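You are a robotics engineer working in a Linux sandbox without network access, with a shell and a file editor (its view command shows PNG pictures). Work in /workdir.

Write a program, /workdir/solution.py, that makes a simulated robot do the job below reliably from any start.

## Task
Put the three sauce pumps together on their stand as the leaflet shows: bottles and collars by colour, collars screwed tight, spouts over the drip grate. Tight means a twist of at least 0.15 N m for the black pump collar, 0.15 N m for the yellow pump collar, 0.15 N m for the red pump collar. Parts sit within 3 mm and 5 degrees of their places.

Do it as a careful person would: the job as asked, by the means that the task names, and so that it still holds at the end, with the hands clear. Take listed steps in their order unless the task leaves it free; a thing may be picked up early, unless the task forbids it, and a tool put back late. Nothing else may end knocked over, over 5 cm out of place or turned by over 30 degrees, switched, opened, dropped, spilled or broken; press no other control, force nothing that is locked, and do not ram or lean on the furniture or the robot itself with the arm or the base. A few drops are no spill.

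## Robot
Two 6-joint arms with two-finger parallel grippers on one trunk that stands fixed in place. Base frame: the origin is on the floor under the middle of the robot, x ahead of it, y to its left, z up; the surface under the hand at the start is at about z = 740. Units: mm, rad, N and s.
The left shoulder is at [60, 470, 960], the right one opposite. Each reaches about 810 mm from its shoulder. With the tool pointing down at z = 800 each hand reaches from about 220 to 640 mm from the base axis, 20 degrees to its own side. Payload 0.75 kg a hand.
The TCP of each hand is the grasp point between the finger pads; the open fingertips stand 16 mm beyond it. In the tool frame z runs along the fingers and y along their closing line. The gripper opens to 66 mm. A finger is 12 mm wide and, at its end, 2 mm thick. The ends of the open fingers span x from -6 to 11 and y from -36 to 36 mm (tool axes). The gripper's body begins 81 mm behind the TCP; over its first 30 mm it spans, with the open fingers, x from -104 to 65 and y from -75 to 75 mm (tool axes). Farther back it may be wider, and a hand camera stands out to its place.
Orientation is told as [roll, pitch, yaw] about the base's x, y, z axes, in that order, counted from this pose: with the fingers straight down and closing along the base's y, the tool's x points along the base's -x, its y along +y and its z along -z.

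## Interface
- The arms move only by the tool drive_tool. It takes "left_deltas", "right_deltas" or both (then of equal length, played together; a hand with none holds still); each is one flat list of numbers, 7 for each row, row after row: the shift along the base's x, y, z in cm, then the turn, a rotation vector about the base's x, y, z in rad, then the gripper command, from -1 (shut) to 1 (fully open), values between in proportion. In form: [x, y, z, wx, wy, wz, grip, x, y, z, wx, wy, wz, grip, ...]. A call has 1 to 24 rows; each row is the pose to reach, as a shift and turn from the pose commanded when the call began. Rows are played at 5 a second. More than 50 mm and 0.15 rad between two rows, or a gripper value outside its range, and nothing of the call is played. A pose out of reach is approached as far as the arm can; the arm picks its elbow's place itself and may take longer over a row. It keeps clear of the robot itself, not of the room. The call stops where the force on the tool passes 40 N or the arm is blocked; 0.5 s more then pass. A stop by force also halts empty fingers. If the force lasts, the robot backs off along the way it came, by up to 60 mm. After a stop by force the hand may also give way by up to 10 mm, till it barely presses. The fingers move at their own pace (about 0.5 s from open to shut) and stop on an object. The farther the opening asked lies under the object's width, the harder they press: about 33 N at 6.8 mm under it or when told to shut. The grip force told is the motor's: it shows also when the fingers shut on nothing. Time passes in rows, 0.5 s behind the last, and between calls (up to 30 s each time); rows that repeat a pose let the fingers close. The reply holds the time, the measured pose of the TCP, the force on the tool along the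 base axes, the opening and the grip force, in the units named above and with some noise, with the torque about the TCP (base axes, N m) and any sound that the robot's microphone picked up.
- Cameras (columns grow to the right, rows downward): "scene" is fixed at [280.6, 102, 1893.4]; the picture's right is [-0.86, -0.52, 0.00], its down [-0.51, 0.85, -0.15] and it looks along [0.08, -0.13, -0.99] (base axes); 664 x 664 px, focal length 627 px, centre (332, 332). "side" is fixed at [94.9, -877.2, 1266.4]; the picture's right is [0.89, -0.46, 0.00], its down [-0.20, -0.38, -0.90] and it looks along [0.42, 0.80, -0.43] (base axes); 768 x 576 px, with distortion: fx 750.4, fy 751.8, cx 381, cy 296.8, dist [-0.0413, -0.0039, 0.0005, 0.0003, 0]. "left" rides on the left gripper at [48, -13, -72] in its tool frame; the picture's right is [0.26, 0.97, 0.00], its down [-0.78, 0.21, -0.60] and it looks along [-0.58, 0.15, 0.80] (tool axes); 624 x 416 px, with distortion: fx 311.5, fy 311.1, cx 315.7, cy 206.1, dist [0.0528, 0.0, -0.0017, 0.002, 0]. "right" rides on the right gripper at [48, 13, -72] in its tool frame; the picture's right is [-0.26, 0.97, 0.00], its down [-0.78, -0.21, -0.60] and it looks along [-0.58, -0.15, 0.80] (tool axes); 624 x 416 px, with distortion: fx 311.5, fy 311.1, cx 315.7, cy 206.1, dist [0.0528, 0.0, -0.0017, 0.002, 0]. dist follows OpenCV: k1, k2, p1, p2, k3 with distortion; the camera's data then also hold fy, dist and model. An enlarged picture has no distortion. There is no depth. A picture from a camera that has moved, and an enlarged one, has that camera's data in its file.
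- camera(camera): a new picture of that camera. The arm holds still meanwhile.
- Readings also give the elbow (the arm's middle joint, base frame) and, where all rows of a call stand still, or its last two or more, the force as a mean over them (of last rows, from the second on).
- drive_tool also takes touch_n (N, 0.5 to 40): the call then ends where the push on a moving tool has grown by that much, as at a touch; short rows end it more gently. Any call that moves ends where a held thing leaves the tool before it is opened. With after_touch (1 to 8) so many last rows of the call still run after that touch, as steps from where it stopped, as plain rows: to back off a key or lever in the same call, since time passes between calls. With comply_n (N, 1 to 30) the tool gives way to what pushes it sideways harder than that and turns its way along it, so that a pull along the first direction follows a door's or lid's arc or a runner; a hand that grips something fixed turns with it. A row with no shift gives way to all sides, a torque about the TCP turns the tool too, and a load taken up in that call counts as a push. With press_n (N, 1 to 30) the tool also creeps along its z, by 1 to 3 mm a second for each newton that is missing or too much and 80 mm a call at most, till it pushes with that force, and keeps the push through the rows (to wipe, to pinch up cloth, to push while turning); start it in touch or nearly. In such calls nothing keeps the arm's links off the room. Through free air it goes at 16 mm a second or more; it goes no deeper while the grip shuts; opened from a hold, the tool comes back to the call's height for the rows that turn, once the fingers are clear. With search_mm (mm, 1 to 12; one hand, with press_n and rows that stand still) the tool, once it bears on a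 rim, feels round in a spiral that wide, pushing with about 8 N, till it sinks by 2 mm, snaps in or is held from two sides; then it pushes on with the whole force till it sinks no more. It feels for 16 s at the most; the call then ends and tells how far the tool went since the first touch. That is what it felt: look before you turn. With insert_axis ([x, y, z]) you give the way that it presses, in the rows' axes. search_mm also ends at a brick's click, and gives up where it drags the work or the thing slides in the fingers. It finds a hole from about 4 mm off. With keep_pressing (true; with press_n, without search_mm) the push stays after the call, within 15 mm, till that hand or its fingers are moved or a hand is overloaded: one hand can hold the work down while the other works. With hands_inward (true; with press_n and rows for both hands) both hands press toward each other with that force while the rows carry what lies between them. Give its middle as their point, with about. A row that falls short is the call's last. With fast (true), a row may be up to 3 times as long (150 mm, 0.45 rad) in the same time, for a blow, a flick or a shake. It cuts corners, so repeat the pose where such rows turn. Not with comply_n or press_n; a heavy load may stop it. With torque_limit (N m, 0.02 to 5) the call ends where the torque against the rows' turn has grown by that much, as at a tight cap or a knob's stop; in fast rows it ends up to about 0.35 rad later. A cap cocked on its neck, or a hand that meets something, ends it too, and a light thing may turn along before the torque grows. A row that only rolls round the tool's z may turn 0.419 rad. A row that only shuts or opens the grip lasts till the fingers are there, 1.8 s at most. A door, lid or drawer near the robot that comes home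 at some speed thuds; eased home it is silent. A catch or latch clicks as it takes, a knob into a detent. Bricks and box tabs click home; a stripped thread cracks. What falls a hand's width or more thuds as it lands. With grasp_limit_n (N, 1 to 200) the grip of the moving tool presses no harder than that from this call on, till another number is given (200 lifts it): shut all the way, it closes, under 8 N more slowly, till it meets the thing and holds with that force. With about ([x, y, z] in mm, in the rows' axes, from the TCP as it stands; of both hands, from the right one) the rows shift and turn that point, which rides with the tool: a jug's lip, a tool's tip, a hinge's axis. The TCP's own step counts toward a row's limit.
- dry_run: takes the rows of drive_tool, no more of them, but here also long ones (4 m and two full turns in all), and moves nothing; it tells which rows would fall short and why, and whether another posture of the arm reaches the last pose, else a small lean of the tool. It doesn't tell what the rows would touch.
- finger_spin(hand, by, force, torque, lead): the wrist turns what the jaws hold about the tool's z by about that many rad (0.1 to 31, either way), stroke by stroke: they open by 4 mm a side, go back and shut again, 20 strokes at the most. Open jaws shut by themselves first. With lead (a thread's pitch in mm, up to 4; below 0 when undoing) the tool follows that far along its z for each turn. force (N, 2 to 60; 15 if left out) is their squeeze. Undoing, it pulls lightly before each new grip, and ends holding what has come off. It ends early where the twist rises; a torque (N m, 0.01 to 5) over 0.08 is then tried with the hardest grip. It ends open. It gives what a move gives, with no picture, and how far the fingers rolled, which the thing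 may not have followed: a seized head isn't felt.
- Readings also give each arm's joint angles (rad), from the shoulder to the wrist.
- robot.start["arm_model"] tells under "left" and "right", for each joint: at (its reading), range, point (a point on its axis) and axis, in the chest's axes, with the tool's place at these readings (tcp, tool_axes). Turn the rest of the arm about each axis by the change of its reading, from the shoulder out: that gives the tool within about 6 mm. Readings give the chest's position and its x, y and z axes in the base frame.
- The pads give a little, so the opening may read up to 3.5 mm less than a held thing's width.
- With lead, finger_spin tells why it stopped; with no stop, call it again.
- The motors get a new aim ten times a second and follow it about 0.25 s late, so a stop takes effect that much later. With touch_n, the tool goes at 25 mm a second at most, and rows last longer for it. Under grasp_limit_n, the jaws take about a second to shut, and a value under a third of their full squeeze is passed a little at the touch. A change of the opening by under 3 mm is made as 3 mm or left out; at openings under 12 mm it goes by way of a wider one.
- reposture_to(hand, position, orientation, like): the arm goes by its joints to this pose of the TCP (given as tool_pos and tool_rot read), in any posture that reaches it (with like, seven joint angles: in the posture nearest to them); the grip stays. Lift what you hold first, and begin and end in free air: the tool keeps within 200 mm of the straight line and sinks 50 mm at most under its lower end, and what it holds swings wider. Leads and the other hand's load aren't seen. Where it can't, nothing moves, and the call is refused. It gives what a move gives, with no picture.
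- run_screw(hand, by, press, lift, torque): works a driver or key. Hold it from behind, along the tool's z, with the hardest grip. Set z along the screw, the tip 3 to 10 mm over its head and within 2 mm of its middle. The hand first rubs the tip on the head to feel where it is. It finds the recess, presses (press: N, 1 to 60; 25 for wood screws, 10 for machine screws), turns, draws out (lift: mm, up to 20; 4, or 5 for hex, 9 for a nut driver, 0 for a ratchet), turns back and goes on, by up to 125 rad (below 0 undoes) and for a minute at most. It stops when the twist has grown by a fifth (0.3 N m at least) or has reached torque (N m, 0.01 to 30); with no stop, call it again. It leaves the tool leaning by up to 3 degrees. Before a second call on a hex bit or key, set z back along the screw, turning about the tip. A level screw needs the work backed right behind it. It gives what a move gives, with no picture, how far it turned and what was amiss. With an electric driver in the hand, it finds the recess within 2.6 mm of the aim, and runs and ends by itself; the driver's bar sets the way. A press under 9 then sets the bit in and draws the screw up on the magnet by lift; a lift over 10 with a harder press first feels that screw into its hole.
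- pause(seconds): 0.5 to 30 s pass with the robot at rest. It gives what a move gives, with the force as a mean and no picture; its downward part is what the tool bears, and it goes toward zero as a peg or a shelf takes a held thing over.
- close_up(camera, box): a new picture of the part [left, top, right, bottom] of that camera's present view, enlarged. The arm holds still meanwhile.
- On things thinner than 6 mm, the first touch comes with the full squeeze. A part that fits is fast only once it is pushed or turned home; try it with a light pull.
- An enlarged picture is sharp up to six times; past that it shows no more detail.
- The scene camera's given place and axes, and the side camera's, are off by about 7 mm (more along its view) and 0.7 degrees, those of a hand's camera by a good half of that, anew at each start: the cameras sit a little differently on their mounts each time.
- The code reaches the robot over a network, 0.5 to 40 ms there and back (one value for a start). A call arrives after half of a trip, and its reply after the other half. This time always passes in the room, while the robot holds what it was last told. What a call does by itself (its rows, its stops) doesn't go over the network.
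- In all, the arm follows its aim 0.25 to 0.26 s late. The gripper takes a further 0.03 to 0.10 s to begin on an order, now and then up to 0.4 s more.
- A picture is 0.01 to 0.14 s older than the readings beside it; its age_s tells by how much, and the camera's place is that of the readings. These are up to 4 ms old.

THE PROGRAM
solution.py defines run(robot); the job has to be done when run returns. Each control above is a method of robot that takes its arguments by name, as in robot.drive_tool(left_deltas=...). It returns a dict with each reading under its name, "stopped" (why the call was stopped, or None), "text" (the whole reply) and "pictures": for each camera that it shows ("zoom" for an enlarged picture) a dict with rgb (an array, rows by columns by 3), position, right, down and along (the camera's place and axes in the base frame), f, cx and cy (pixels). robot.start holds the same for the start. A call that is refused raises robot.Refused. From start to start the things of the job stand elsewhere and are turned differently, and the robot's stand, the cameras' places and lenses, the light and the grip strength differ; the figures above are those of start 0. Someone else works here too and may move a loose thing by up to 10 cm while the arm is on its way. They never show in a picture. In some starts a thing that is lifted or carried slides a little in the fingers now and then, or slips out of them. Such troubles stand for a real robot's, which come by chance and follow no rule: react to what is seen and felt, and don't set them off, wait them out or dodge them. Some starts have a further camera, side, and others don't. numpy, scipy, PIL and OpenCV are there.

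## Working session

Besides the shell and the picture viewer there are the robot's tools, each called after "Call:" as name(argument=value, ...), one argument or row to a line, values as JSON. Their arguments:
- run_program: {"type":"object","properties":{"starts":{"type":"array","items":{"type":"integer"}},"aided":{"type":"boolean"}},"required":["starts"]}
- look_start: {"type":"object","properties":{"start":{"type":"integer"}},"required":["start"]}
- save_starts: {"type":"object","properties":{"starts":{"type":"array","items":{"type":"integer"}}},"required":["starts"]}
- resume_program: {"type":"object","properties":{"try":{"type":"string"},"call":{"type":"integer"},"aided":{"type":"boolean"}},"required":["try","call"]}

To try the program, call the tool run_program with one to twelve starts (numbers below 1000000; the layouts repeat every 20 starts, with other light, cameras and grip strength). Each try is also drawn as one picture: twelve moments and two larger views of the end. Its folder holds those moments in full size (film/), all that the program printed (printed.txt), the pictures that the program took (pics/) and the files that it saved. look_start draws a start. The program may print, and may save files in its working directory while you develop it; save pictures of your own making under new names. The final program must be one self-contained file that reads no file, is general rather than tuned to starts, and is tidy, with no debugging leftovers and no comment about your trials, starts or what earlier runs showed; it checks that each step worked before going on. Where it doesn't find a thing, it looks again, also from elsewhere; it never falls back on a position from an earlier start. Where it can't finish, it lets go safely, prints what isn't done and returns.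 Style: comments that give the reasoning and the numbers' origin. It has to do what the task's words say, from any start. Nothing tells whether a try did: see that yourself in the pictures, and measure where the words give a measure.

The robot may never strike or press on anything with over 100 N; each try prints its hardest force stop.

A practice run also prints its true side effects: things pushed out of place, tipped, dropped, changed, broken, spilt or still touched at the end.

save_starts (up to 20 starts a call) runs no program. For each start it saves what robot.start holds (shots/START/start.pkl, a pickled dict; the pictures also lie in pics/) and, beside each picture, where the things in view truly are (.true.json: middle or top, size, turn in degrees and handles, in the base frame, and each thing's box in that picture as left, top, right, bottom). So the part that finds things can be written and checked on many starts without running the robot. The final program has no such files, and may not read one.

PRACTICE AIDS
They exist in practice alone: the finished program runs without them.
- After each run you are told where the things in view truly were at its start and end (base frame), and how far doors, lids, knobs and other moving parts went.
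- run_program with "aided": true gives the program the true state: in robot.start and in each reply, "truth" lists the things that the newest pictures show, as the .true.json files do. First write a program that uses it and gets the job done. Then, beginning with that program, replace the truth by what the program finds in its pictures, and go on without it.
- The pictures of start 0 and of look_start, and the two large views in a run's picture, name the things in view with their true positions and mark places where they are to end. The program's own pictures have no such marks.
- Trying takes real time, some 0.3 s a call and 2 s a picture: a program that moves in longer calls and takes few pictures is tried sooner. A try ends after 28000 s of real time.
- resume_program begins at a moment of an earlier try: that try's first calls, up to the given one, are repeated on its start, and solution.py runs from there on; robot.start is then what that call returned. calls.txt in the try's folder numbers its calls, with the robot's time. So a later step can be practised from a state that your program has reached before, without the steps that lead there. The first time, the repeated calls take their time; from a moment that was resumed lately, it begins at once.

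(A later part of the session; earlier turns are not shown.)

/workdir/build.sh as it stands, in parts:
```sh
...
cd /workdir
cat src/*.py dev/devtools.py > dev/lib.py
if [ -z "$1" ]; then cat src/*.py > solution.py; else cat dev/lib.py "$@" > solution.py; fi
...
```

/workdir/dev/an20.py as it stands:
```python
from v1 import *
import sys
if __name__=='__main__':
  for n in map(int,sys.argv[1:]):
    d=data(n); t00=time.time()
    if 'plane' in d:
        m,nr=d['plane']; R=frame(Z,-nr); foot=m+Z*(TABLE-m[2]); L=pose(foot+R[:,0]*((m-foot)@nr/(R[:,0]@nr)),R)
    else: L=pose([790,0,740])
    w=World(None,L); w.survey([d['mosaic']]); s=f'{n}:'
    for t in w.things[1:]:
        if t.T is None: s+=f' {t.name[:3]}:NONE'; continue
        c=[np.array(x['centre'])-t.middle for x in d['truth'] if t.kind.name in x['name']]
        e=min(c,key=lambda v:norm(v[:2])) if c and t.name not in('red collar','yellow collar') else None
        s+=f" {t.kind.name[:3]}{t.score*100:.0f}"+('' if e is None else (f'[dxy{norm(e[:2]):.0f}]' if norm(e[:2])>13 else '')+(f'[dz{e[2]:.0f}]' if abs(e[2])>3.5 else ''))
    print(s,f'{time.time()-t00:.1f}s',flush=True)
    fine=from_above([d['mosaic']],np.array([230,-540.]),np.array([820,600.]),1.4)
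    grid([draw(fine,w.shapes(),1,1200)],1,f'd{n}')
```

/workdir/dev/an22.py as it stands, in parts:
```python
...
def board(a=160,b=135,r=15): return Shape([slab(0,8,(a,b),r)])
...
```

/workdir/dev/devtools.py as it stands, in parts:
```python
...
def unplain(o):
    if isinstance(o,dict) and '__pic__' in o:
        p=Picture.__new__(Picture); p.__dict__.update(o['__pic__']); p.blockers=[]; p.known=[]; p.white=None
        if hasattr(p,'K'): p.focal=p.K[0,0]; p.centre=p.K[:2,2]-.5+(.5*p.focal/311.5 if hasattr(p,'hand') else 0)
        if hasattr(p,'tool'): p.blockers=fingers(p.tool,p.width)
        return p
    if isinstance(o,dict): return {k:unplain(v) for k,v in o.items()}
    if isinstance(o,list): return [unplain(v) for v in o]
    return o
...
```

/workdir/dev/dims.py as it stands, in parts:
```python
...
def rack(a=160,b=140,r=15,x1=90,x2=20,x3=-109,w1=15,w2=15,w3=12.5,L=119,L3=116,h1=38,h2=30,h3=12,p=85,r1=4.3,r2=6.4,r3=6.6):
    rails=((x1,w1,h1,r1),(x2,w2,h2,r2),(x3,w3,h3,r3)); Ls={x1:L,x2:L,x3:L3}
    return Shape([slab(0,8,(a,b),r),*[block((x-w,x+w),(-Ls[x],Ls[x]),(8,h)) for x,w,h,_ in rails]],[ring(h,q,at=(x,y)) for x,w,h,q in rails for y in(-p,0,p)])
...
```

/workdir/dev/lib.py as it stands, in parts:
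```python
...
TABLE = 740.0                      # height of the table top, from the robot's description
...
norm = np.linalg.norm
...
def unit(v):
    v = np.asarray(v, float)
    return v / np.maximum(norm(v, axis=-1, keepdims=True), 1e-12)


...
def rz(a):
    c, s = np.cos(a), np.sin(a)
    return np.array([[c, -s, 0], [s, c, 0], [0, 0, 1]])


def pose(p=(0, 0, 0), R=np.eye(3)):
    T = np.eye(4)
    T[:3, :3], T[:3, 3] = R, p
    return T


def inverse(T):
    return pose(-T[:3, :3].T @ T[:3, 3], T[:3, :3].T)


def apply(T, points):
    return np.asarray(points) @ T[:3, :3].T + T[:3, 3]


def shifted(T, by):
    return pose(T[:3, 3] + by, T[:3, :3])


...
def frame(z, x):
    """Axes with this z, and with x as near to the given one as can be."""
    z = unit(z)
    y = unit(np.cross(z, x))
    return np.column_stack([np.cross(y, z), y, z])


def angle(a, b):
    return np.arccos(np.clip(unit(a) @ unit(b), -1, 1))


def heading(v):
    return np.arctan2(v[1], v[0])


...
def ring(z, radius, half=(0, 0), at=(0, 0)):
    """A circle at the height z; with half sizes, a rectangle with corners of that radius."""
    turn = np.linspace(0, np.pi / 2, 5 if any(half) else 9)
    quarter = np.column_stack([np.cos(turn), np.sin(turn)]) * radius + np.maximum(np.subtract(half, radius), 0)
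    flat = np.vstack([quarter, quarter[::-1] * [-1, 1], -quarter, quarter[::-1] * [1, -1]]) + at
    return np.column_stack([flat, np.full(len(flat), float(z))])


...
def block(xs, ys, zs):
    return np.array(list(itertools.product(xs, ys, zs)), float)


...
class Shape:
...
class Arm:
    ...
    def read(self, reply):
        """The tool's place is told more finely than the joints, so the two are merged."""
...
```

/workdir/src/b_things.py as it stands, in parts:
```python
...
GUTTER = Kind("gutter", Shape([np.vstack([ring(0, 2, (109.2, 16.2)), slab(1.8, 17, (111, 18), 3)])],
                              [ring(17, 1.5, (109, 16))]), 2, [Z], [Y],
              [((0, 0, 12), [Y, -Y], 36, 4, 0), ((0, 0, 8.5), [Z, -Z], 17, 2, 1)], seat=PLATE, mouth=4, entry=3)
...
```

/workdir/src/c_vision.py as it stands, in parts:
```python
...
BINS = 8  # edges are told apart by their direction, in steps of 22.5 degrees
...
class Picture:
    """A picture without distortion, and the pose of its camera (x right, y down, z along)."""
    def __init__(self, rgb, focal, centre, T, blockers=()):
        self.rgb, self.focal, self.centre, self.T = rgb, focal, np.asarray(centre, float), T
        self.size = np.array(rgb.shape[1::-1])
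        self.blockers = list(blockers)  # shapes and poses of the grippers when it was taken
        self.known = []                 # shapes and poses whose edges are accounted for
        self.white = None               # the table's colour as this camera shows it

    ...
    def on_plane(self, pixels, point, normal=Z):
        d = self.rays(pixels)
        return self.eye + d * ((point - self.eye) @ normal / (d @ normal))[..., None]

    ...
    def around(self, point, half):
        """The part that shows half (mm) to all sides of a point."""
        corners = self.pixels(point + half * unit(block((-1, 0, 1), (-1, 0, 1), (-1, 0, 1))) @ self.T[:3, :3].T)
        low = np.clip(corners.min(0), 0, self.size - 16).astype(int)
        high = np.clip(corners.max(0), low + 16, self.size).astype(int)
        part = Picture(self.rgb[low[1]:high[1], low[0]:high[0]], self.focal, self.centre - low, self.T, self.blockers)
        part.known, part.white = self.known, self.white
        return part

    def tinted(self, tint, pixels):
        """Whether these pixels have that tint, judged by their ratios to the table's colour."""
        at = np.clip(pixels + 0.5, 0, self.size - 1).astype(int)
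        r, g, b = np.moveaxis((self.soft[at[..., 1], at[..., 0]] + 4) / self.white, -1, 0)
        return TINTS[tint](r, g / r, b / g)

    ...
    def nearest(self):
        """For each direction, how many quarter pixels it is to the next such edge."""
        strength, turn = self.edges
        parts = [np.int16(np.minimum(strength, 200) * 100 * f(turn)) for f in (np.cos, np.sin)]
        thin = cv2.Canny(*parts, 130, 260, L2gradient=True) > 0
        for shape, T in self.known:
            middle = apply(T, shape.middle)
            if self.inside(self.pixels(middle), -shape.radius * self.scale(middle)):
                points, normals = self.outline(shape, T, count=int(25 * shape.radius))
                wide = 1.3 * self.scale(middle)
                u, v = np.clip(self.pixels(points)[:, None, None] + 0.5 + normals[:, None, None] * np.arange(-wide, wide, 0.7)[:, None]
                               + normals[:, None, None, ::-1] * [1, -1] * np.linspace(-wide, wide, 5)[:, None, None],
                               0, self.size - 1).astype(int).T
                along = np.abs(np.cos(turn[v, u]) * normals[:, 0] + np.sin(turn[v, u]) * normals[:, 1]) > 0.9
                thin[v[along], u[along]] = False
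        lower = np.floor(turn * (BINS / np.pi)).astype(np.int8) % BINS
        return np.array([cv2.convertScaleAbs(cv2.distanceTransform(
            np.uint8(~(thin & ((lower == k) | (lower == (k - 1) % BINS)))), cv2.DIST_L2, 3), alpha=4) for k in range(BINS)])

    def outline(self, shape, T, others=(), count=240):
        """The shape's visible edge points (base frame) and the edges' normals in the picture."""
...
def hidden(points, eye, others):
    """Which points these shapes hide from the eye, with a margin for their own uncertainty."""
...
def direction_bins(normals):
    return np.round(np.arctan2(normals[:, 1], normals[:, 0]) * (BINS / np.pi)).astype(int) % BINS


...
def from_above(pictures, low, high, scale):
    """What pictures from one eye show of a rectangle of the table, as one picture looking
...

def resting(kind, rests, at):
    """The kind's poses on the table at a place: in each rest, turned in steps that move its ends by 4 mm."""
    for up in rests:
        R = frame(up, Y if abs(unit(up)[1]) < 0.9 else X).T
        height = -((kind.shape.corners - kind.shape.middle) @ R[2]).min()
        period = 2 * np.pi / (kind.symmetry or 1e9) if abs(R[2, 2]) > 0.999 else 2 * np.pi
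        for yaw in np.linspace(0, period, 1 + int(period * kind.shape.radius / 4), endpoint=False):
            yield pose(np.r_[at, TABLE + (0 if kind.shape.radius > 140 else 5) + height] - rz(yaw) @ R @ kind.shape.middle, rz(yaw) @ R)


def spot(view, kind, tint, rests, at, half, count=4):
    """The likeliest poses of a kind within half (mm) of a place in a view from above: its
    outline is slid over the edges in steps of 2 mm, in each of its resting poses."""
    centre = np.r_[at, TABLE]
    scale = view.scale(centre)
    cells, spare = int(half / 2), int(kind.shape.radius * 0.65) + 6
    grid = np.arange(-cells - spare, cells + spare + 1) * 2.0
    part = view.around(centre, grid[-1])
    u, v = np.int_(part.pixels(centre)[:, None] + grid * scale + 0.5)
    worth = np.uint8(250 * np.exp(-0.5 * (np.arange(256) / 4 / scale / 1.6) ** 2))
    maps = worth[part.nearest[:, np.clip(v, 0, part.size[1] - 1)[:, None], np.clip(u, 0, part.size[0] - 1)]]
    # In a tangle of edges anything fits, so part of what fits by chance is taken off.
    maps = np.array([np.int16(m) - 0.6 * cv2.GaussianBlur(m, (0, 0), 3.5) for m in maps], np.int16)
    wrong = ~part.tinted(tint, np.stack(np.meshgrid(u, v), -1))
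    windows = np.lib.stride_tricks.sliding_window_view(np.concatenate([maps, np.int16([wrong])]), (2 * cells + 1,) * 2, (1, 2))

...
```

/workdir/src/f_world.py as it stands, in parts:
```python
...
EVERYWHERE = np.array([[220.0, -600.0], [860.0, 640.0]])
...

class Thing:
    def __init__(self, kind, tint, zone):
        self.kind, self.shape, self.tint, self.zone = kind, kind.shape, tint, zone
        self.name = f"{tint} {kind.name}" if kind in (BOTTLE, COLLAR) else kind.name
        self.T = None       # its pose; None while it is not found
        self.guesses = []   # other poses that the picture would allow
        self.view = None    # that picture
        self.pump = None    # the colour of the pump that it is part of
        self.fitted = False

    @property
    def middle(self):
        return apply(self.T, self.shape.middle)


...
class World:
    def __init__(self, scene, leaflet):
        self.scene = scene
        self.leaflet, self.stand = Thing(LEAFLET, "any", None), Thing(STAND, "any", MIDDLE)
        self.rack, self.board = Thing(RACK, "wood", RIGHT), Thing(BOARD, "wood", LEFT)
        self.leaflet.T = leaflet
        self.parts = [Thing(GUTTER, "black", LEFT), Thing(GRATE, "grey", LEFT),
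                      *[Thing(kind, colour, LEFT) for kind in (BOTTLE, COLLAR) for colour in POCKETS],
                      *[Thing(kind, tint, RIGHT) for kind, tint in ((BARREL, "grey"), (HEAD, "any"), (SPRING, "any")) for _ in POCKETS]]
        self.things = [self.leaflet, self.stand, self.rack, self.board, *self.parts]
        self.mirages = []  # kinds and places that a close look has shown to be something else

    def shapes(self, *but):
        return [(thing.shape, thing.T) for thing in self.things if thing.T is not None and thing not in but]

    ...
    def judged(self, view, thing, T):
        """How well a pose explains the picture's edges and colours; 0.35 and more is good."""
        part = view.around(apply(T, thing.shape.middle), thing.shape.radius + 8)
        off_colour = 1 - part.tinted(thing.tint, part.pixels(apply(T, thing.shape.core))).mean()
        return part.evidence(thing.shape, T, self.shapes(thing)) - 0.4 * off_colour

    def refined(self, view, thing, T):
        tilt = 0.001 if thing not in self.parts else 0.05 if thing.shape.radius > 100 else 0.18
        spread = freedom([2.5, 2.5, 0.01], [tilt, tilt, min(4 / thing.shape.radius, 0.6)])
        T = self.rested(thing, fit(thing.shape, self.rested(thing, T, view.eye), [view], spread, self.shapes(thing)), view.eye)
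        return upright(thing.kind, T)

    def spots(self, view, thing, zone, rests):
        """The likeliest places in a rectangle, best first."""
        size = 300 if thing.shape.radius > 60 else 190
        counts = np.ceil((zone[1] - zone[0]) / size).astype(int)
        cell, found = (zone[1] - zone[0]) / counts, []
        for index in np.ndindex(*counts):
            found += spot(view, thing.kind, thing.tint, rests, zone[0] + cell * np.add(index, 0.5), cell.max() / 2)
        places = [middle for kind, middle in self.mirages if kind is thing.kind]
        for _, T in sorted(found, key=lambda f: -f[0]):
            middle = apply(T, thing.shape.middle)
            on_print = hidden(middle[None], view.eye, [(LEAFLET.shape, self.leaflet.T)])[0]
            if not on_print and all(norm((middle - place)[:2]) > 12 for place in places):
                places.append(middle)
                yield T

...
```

View /workdir/pics/a.png

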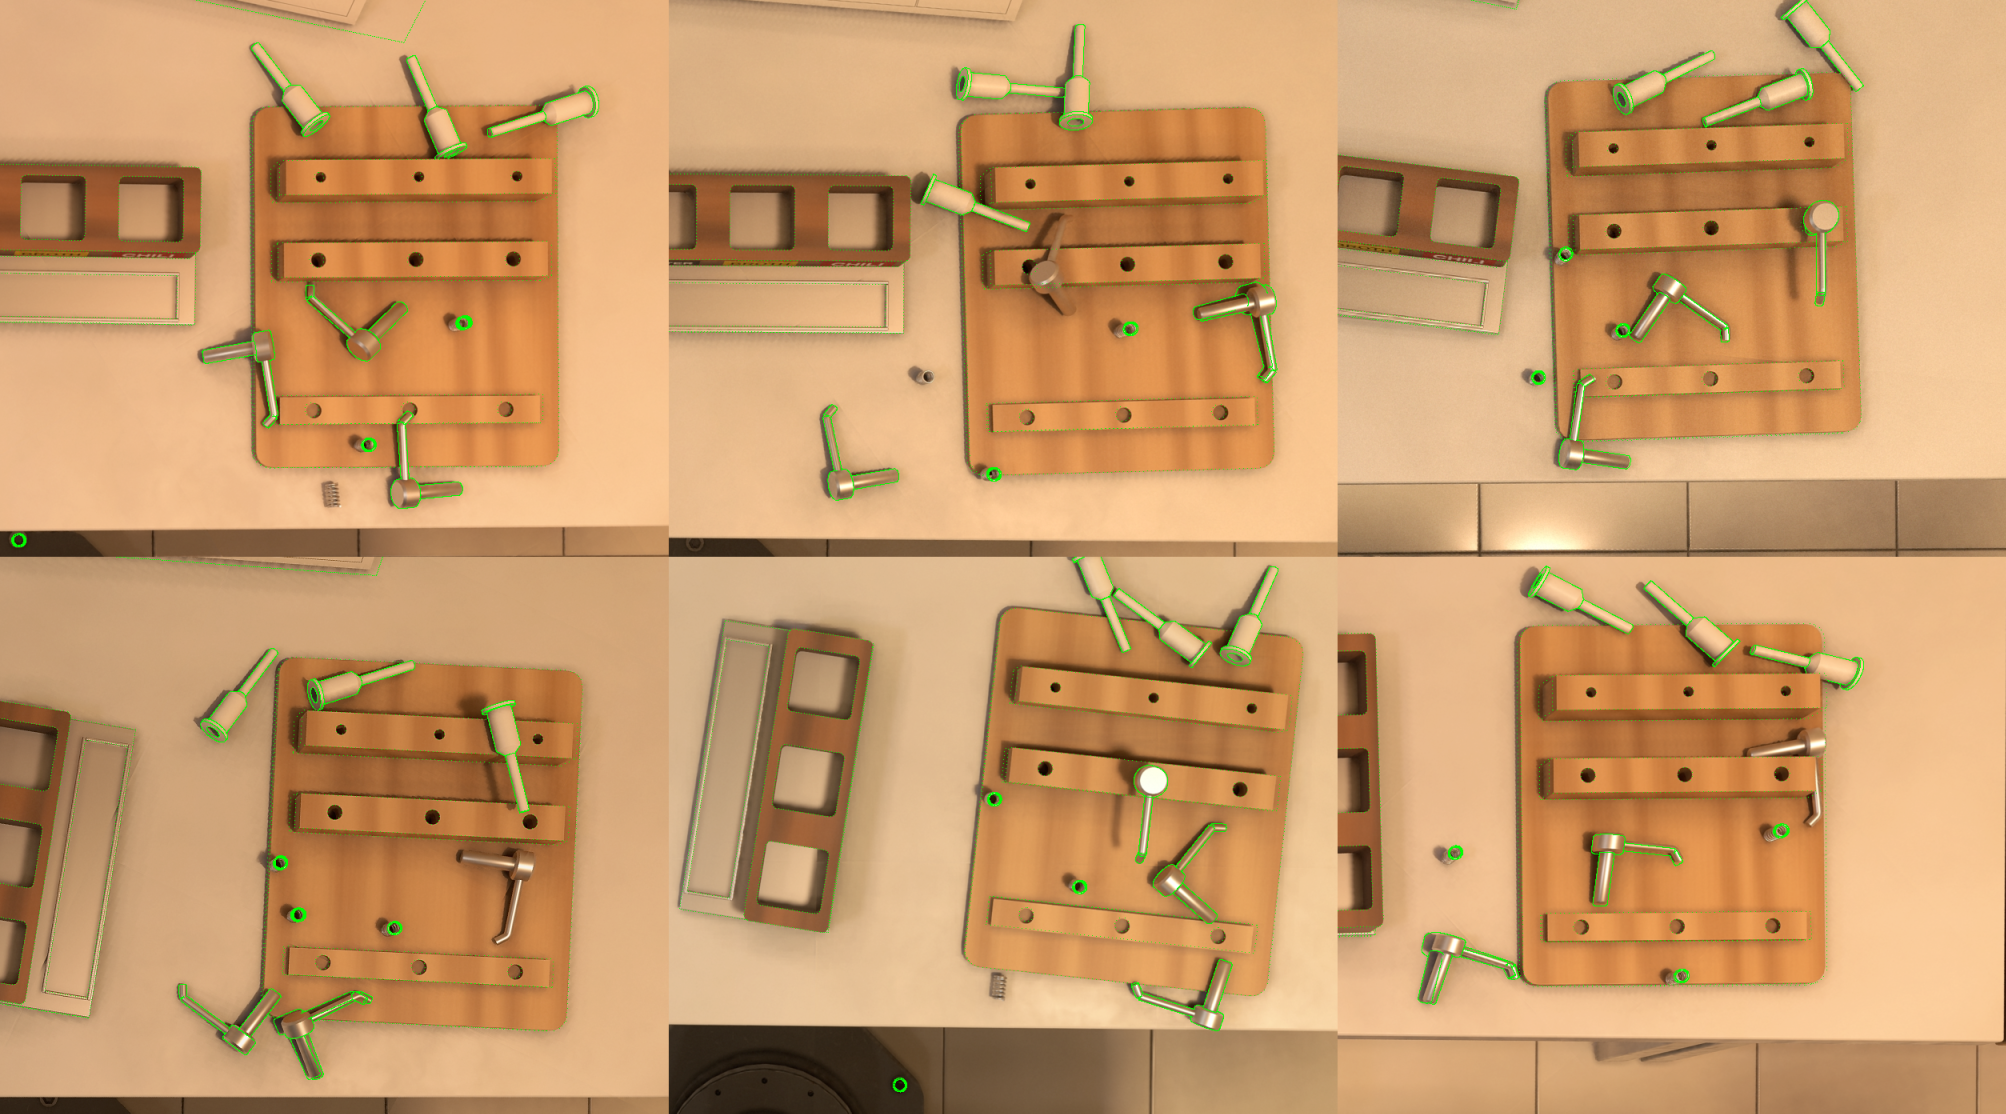

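```bash
cd /workdir && python3 - <<'E'
s=open('src/c_vision.py').read()
s=s[:s.index("def spot(")]+'''def spot(view, kind, tint, rests, at, half, count):
    """For each rest, the likeliest poses of a kind within half (mm) of a place in a view from
    above, with their scores: its outline is slid over the edges in steps of 2 mm."""
    centre = np.r_[at, TABLE]
    scale = view.scale(centre)
    cells, spare = int(half / 2), int(kind.shape.radius * 0.65) + 6
    grid = np.arange(-cells - spare, cells + spare + 1) * 2.0
    part = view.around(centre, 1.42 * grid[-1], square=True)
    u, v = np.clip(np.int_(part.pixels(centre)[:, None] + grid * scale + 0.5), 0, part.size[:, None] - 1)
    worth = np.uint8(250 * np.exp(-0.5 * (np.arange(256) / 4 / scale / 1.6) ** 2))
    # In a tangle of edges anything fits, so part of what fits by chance is taken off.
    maps = [np.int16(m) - 0.6 * cv2.GaussianBlur(m, (0, 0), 3.5) for m in worth[part.nearest[:, v[:, None], u]]]
    off_colour = ~part.tinted(tint, np.stack(np.meshgrid(u, v), -1))
    if off_colour.mean() > 0.999:
        return []
    windows = np.lib.stride_tricks.sliding_window_view(np.int16([*maps, off_colour]), (2 * cells + 1,) * 2, (1, 2))
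    origin, found = view.pixels(centre), []

    def cells_of(pixels):
        return np.clip(np.round((pixels - origin) / scale / 2).astype(int) + spare, 0, 2 * spare).T[::-1]

    for rest in rests:
        poses = list(resting(kind, [rest], at))
        best, which = np.full(windows.shape[-2:], -1.0), np.zeros(windows.shape[-2:], int)
        for k, T in enumerate(poses):
            points, along = kind.shape.outline(apply(inverse(T), view.eye), 64 if kind.shape.radius < 100 else 110)
            pixels, ahead = view.pixels(apply(T, [points, points + 0.1 * along]))
            bins = direction_bins((ahead - pixels)[:, ::-1] * [1, -1])
            score = windows[(bins, *cells_of(pixels))].sum(0, dtype=np.int16) / (250 * len(points))
            if tint != "any":
                score -= 0.5 * windows[(BINS, *cells_of(view.pixels(apply(T, kind.shape.core))))].mean(0)
            which[score > best], best = k, np.maximum(best, score)
        rows, columns = np.nonzero(best == cv2.dilate(best, np.ones((7, 7))))
        for k in np.argsort(-best[rows, columns])[:count]:
            T = poses[which[rows[k], columns[k]]]
            middle = apply(T, kind.shape.middle)
            moved = view.on_plane(view.pixels(middle) + 2 * scale * (np.array([columns[k], rows[k]]) - cells), middle)
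            found.append((best[rows[k], columns[k]], shifted(T, moved - middle)))
    return found
'''
s=s.replace("part = view.around(centre, 1.42 * grid[-1], square=True)","part = view.around(centre, grid[-1])")
s=s.replace('''        self.known = []                 # shapes and poses whose edges are accounted for
''','''        self.known = []                 # shapes and poses whose own edges are accounted for,
        self.covered = []               # and those that account for all edges within them
''')
s=s.replace("part.known, part.white = self.known, self.white","part.known, part.covered, part.white = self.known, self.covered, self.white")
s=s.replace('''        lower = np.floor(turn * (BINS / np.pi))''','''        cover = np.zeros(thin.shape, np.uint8)
        for shape, T in self.covered:
            for hull in shape.hulls:
                rim = cv2.convexHull(np.int32(self.pixels(apply(T, hull.points)) + 0.5))
                cv2.polylines(cv2.fillConvexPoly(cover, rim, 1), [rim], True, 1, int(2 * self.scale(T[:3, 3])) + 1)
        thin &= cover == 0
        lower = np.floor(turn * (BINS / np.pi))''')
s=s.replace('''def resting(kind, rests, at):
    """The kind's poses on the table at a place: in each rest, turned in steps that move its ends by 4 mm."""
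    for up in rests:
        R = frame(up, Y if abs(unit(up)[1]) < 0.9 else X).T
        height = -((kind.shape.corners - kind.shape.middle) @ R[2]).min()
        period = 2 * np.pi / (kind.symmetry or 1e9) if abs(R[2, 2]) > 0.999 else 2 * np.pi
        for yaw in np.linspace(0, period, 1 + int(period * kind.shape.radius / 4), endpoint=False):
            yield pose(np.r_[at, TABLE + (0 if kind.shape.radius > 140 else 5) + height] - rz(yaw) @ R @ kind.shape.middle, rz(yaw) @ R)
''','''def resting(kind, up, at, step):
    """The kind's poses on the table with its middle at a place, turned in steps of this angle."""
    R = frame(up, Y if abs(unit(up)[1]) < 0.9 else X).T
    middle = np.r_[at, TABLE - ((kind.shape.corners - kind.shape.middle) @ R[2]).min()]
    period = 2 * np.pi / (kind.symmetry or 1e9) if abs(R[2, 2]) > 0.999 else 2 * np.pi
    return [pose(middle - rz(yaw) @ R @ kind.shape.middle, rz(yaw) @ R)
            for yaw in np.linspace(0, period, 1 + int(period / step), endpoint=False)]
''').replace("poses = list(resting(kind, [rest], at))","poses = resting(kind, rest, at, 4.5 / kind.shape.radius)")
open('src/c_vision.py','w').write(s)
s=open('dev/devtools.py').read()
s=s.replace("p.known=[];","p.known=[]; p.covered=[];")
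open('dev/devtools.py','w').write(s)

s=open('src/f_world.py').read()
s=s[:s.index("    def spots(")]+'''    def find_front(self, view):
        """The table's front edge: the straight line before the boards with the clearest step in colour."""
        boards = np.array([thing.T[:3, 3] for thing in (self.board, self.rack)])
        turn = heading(boards[0] - boards[1]) - np.pi / 2
        lines = [pose(boards.mean(0) - rz(turn + a) @ X * out, rz(turn + a)) for a in np.arange(-0.15, 0.15, 0.005) for out in range(170, 260, 2)]
        sides = block((-2.5, 2.5), np.arange(-440, 440, 20), [0]).reshape(2, -1, 3)
        u, v = np.clip(view.pixels([apply(T, sides) for T in lines]), 0, view.size - 1).astype(int).T
        colours = np.log(view.rgb[v, u] + 25.0)
        self.front = lines[norm(colours[:, 0] - colours[:, 1], axis=-1).mean(0).argmax()]

    def account(self, views):
        """Tell the views which edges belong to what has been found, or to the floor."""
        for view in views:
            view.known = self.shapes(self.leaflet, *self.parts)
            view.covered = self.shapes(self.stand, self.rack, self.board) + [(FLOOR, self.front)] * (self.front is not None)

    def spots(self, view, thing, zone, rests):
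        """The likeliest places in a rectangle, best first."""
        counts = np.ceil((zone[1] - zone[0]) / (300 if thing.shape.radius > 60 else 200)).astype(int)
        cell, found = (zone[1] - zone[0]) / counts, []
        for index in np.ndindex(*counts):
            found += spot(view, thing.kind, thing.tint, rests, zone[0] + cell * np.add(index, 0.5), cell.max() / 2, 6)
        return [T for _, T in sorted(found, key=lambda f: -f[0])]

    def fresh(self, view, thing, poses):
        """Those of the poses that are not on a thing found, a mirage, or a place just given."""
        places = [middle for kind, middle in self.mirages if kind is thing.kind]
        for T in poses:
            middle, core = apply(T, thing.shape.middle), apply(T, thing.shape.core)
            if all(norm((middle - place)[:2]) > 12 for place in places):
                beneath = view.on_plane(view.pixels(core), Z * (TABLE - 20))
                if hidden(beneath, view.eye, view.covered).mean() < 0.3:
                    places.append(middle)
                    yield T

    def find(self, views, things, zone, rests, enough):
        """Give these like things the best places in the zone, one after the other."""
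        fine, rough = views[0], views[things[0].shape.radius > 60]
        self.account(views)
        spots = self.spots(rough, things[0], zone, rests)
        for thing in things:
            kind = thing.kind
            guesses = [self.refined(fine, thing, T) for T in itertools.islice(self.fresh(fine, thing, spots), 3)]
            scores = [self.judged(fine, thing, T) for T in guesses]
            if max(scores, default=0) < 0.6 * enough:
                return
            guesses, scores = [guesses[np.argmax(scores)]], [max(scores)]
            if thing in self.parts:
                # The place is sure sooner than the way it lies, so the other ways are tried there.
                ways = spot(rough, kind, thing.tint, [*kind.rests, *kind.odd_rests * int(scores[0] < 0.55)],
                            apply(guesses[0], kind.shape.middle)[:2], min(0.6 * kind.shape.radius + 4, 36), 1)
                guesses += [self.refined(fine, thing, T) for _, T in sorted(ways, key=lambda f: -f[0])[:5]]
                scores += [self.judged(fine, thing, T) for T in guesses[1:]]
            if max(scores) < enough:
                return
            thing.score, thing.guesses = max(scores), [guesses[k] for k in np.argsort(scores)[::-1] if scores[k] > 0.6 * max(scores)]
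            thing.T = thing.guesses[0]
            part = fine.around(thing.middle, kind.shape.radius + 35)
            thing.view = Picture(part.rgb.copy(), part.focal, part.centre, part.T)
            if self.front is None and self.board.T is not None and self.rack.T is not None:
                self.find_front(views[1])
            self.account(views)

    def survey(self, pictures, but=()):
        """Check that each loose thing is where it was, and seek those that are not."""
        views = [from_above(pictures, EVERYWHERE[0] - 30, EVERYWHERE[1] + 30, scale) for scale in (2.0, 1.0)]
        loose = [thing for thing in self.things[1:] if not thing.fitted and thing not in but]
        for thing in loose:
            if thing.T is not None and self.judged(views[0], thing, thing.T) < 0.7 * thing.score:
                thing.zone = np.clip(thing.middle[:2] + [[-130], [130]], *EVERYWHERE)
                thing.T = None
        for everywhere, odd, enough in ((False, False, 0.3), (False, True, 0.25), (True, False, 0.3), (True, True, 0.2)):
            for _, group in itertools.groupby(loose, lambda thing: (thing.kind, thing.tint)):
                lost = [thing for thing in group if thing.T is None]
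                if lost:
                    zones, kind = np.vstack([thing.zone for thing in lost]), lost[0].kind
                    self.find(views, lost, EVERYWHERE if everywhere else np.array([zones.min(0), zones.max(0)]),
                              [*kind.rests, *kind.odd_rests * odd], enough if kind.odd_rests else 0.2)
'''
s=s.replace('''        self.mirages = []''','''        self.front = None  # a pose on the table's front edge, with x onto the table
        self.mirages = []''')
s=s.replace('''

class Thing:''','''FLOOR = Shape([block((-200, 1), (-900, 900), (-1, 0))])  # what shows beyond the table's front edge


class Thing:''',1)
open('src/f_world.py','w').write(s)
s=open('src/b_things.py').read()
s=s.replace("""[ring(17, 1.5, (109, 16))]), 2, [Z], [Y],""","""[ring(17, 1.5, (109, 16))]), 2, [Z], [Y],""")
open('src/b_things.py','w').write(s)
E
./build.sh dev/e5.py; sed -i "s/s=f'{n}:'/s=f'{n}: front{w.front[0,3]:.0f}'/" dev/an20.py; (python3 dev/an20.py 0 1 2 3 4 5 & python3 dev/an20.py 6 7 8 9 14 16; wait) | sort -n
```

```text
Traceback (most recent call last):
  File "/workdir/dev/an20.py", line 9, in <module>
    w=World(None,L); w.survey([d['mosaic']]); s=f'{n}: front{w.front[0,3]:.0f}'
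                     ~~~~~~~~^^^^^^^^^^^^^^^
  File "/workdir/dev/lib.py", line 1323, in survey
    self.find(views, lost, EVERYWHERE if everywhere else np.array([zones.min(0), zones.max(0)]),
    ~~~~~~~~~^^^^^^^^^^^^^^^^^^^^^^^^^^^^^^^^^^^^^^^^^^^^^^^^^^^^^^^^^^^^^^^^^^^^^^^^^^^^^^^^^^^
  File "/workdir/dev/lib.py", line 1284, in find
    fine, rough = views[0], views[things[0].shape.radius > 60]
                            ~~~~~^^^^^^^^^^^^^^^^^^^^^^^^^^^^^
TypeError: list indices must be integers or slices, not numpy.bool
Traceback (most recent call last):
  File "/workdir/dev/an20.py", line 9, in <module>
    w=World(None,L); w.survey([d['mosaic']]); s=f'{n}: front{w.front[0,3]:.0f}'
                     ~~~~~~~~^^^^^^^^^^^^^^^
  File "/workdir/dev/lib.py", line 1323, in survey
    self.find(views, lost, EVERYWHERE if everywhere else np.array([zones.min(0), zones.max(0)]),
    ~~~~~~~~~^^^^^^^^^^^^^^^^^^^^^^^^^^^^^^^^^^^^^^^^^^^^^^^^^^^^^^^^^^^^^^^^^^^^^^^^^^^^^^^^^^^
  File "/workdir/dev/lib.py", line 1284, in find
    fine, rough = views[0], views[things[0].shape.radius > 60]
                            ~~~~~^^^^^^^^^^^^^^^^^^^^^^^^^^^^^
TypeError: list indices must be integers or slices, not numpy.bool
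```

```bash
cd /workdir; ls -la . src dev; cat build.sh; wc -l src/*.py
```

```text
.:
total 116
drwxr-xr-x  8 agent agent  4096 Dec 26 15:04 .
drwxr-xr-x 22 root  root   4096 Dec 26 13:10 ..
-rw-r--r--  1 agent agent    35 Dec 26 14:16 .gitignore
-rwxr-xr-x  1 agent agent   311 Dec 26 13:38 build.sh
drwxr-xr-x  3 agent agent  4096 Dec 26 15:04 dev
drwxr-xr-x  2 agent agent  4096 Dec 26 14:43 pics
drwxr-xr-x 31 agent agent  4096 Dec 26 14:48 runs
drwxr-xr-x 22 agent agent  4096 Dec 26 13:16 shots
-rw-r--r--  1 agent agent 73646 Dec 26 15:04 solution.py
drwxr-xr-x  2 agent agent  4096 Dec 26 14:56 src
drwxr-xr-x  3 agent agent  4096 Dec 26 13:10 start0

dev:
total 224
drwxr-xr-x 3 agent agent  4096 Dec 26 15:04 .
drwxr-xr-x 8 agent agent  4096 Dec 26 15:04 ..
drwxr-xr-x 2 agent agent  4096 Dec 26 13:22 __pycache__
-rw-r--r-- 1 agent agent   705 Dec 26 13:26 an1.py
-rw-r--r-- 1 agent agent   515 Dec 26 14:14 an10.py
-rw-r--r-- 1 agent agent  1798 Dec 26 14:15 an11.py
-rw-r--r-- 1 agent agent   760 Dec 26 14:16 an12.py
-rw-r--r-- 1 agent agent   781 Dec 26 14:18 an13.py
-rw-r--r-- 1 agent agent   915 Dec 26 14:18 an14.py
-rw-r--r-- 1 agent agent  1670 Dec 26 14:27 an15.py
-rw-r--r-- 1 agent agent  3133 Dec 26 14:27 an16.py
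-rw-r--r-- 1 agent agent  4085 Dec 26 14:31 an17.py
-rw-r--r-- 1 agent agent  3616 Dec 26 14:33 an18.py
-rw-r--r-- 1 agent agent   569 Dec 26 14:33 an19.py
-rw-r--r-- 1 agent agent  3922 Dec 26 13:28 an2.py
-rw-r--r-- 1 agent agent   998 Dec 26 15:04 an20.py
-rw-r--r-- 1 agent agent  1757 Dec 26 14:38 an21.py
-rw-r--r-- 1 agent agent  1177 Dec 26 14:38 an22.py
-rw-r--r-- 1 agent agent   322 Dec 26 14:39 an23.py
-rw-r--r-- 1 agent agent  1566 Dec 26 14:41 an24.py
-rw-r--r-- 1 agent agent  2147 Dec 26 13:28 an3.py
-rw-r--r-- 1 agent agent   669 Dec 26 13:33 an4.py
-rw-r--r-- 1 agent agent  1146 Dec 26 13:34 an5.py
-rw-r--r-- 1 agent agent   306 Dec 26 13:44 an6.py
-rw-r--r-- 1 agent agent   222 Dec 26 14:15 an7.py
-rw-r--r-- 1 agent agent   589 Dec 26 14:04 an8.py
-rw-r--r-- 1 agent agent   356 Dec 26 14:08 an9.py
-rw-r--r-- 1 agent agent  2407 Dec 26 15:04 devtools.py
-rw-r--r-- 1 agent agent  3763 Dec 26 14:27 dims.py
-rw-r--r-- 1 agent agent  1828 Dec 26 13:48 e1.py
-rw-r--r-- 1 agent agent  1790 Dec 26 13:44 e2.py
-rw-r--r-- 1 agent agent  2827 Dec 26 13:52 e3.py
-rw-r--r-- 1 agent agent  1221 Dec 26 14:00 e4.py
-rw-r--r-- 1 agent agent  2072 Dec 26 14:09 e5.py
-rw-r--r-- 1 agent agent  1985 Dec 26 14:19 e6.py
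-rw-r--r-- 1 agent agent  1723 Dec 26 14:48 e7.py
-rw-r--r-- 1 agent agent  1692 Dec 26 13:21 kin.py
-rw-r--r-- 1 agent agent 71574 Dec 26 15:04 lib.py
-rw-r--r-- 1 agent agent  1217 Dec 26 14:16 v1.py

src:
total 88
drwxr-xr-x 2 agent agent  4096 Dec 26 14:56 .
drwxr-xr-x 8 agent agent  4096 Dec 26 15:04 ..
-rw-r--r-- 1 agent agent  5807 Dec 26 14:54 a_geometry.py
-rw-r--r-- 1 agent agent  7513 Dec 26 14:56 b_shapes.py
-rw-r--r-- 1 agent agent  5891 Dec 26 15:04 b_things.py
-rw-r--r-- 1 agent agent 19590 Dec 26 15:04 c_vision.py
-rw-r--r-- 1 agent agent 11191 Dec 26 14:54 d_arm.py
-rw-r--r-- 1 agent agent  9069 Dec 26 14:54 e_calibration.py
-rw-r--r-- 1 agent agent 10106 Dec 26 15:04 f_world.py
#!/bin/bash
# ./build.sh            -> final solution.py ; ./build.sh exp.py -> dev solution with experiment
cd /workdir
cat src/*.py dev/devtools.py > dev/lib.py
if [ -z "$1" ]; then cat src/*.py > solution.py; else cat dev/lib.py "$@" > solution.py; fi
python3 -m py_compile solution.py && rm -rf __pycache__
  168 src/a_geometry.py
  144 src/b_shapes.py
   99 src/b_things.py
  343 src/c_vision.py
  220 src/d_arm.py
  175 src/e_calibration.py
  175 src/f_world.py
 1324 total
```

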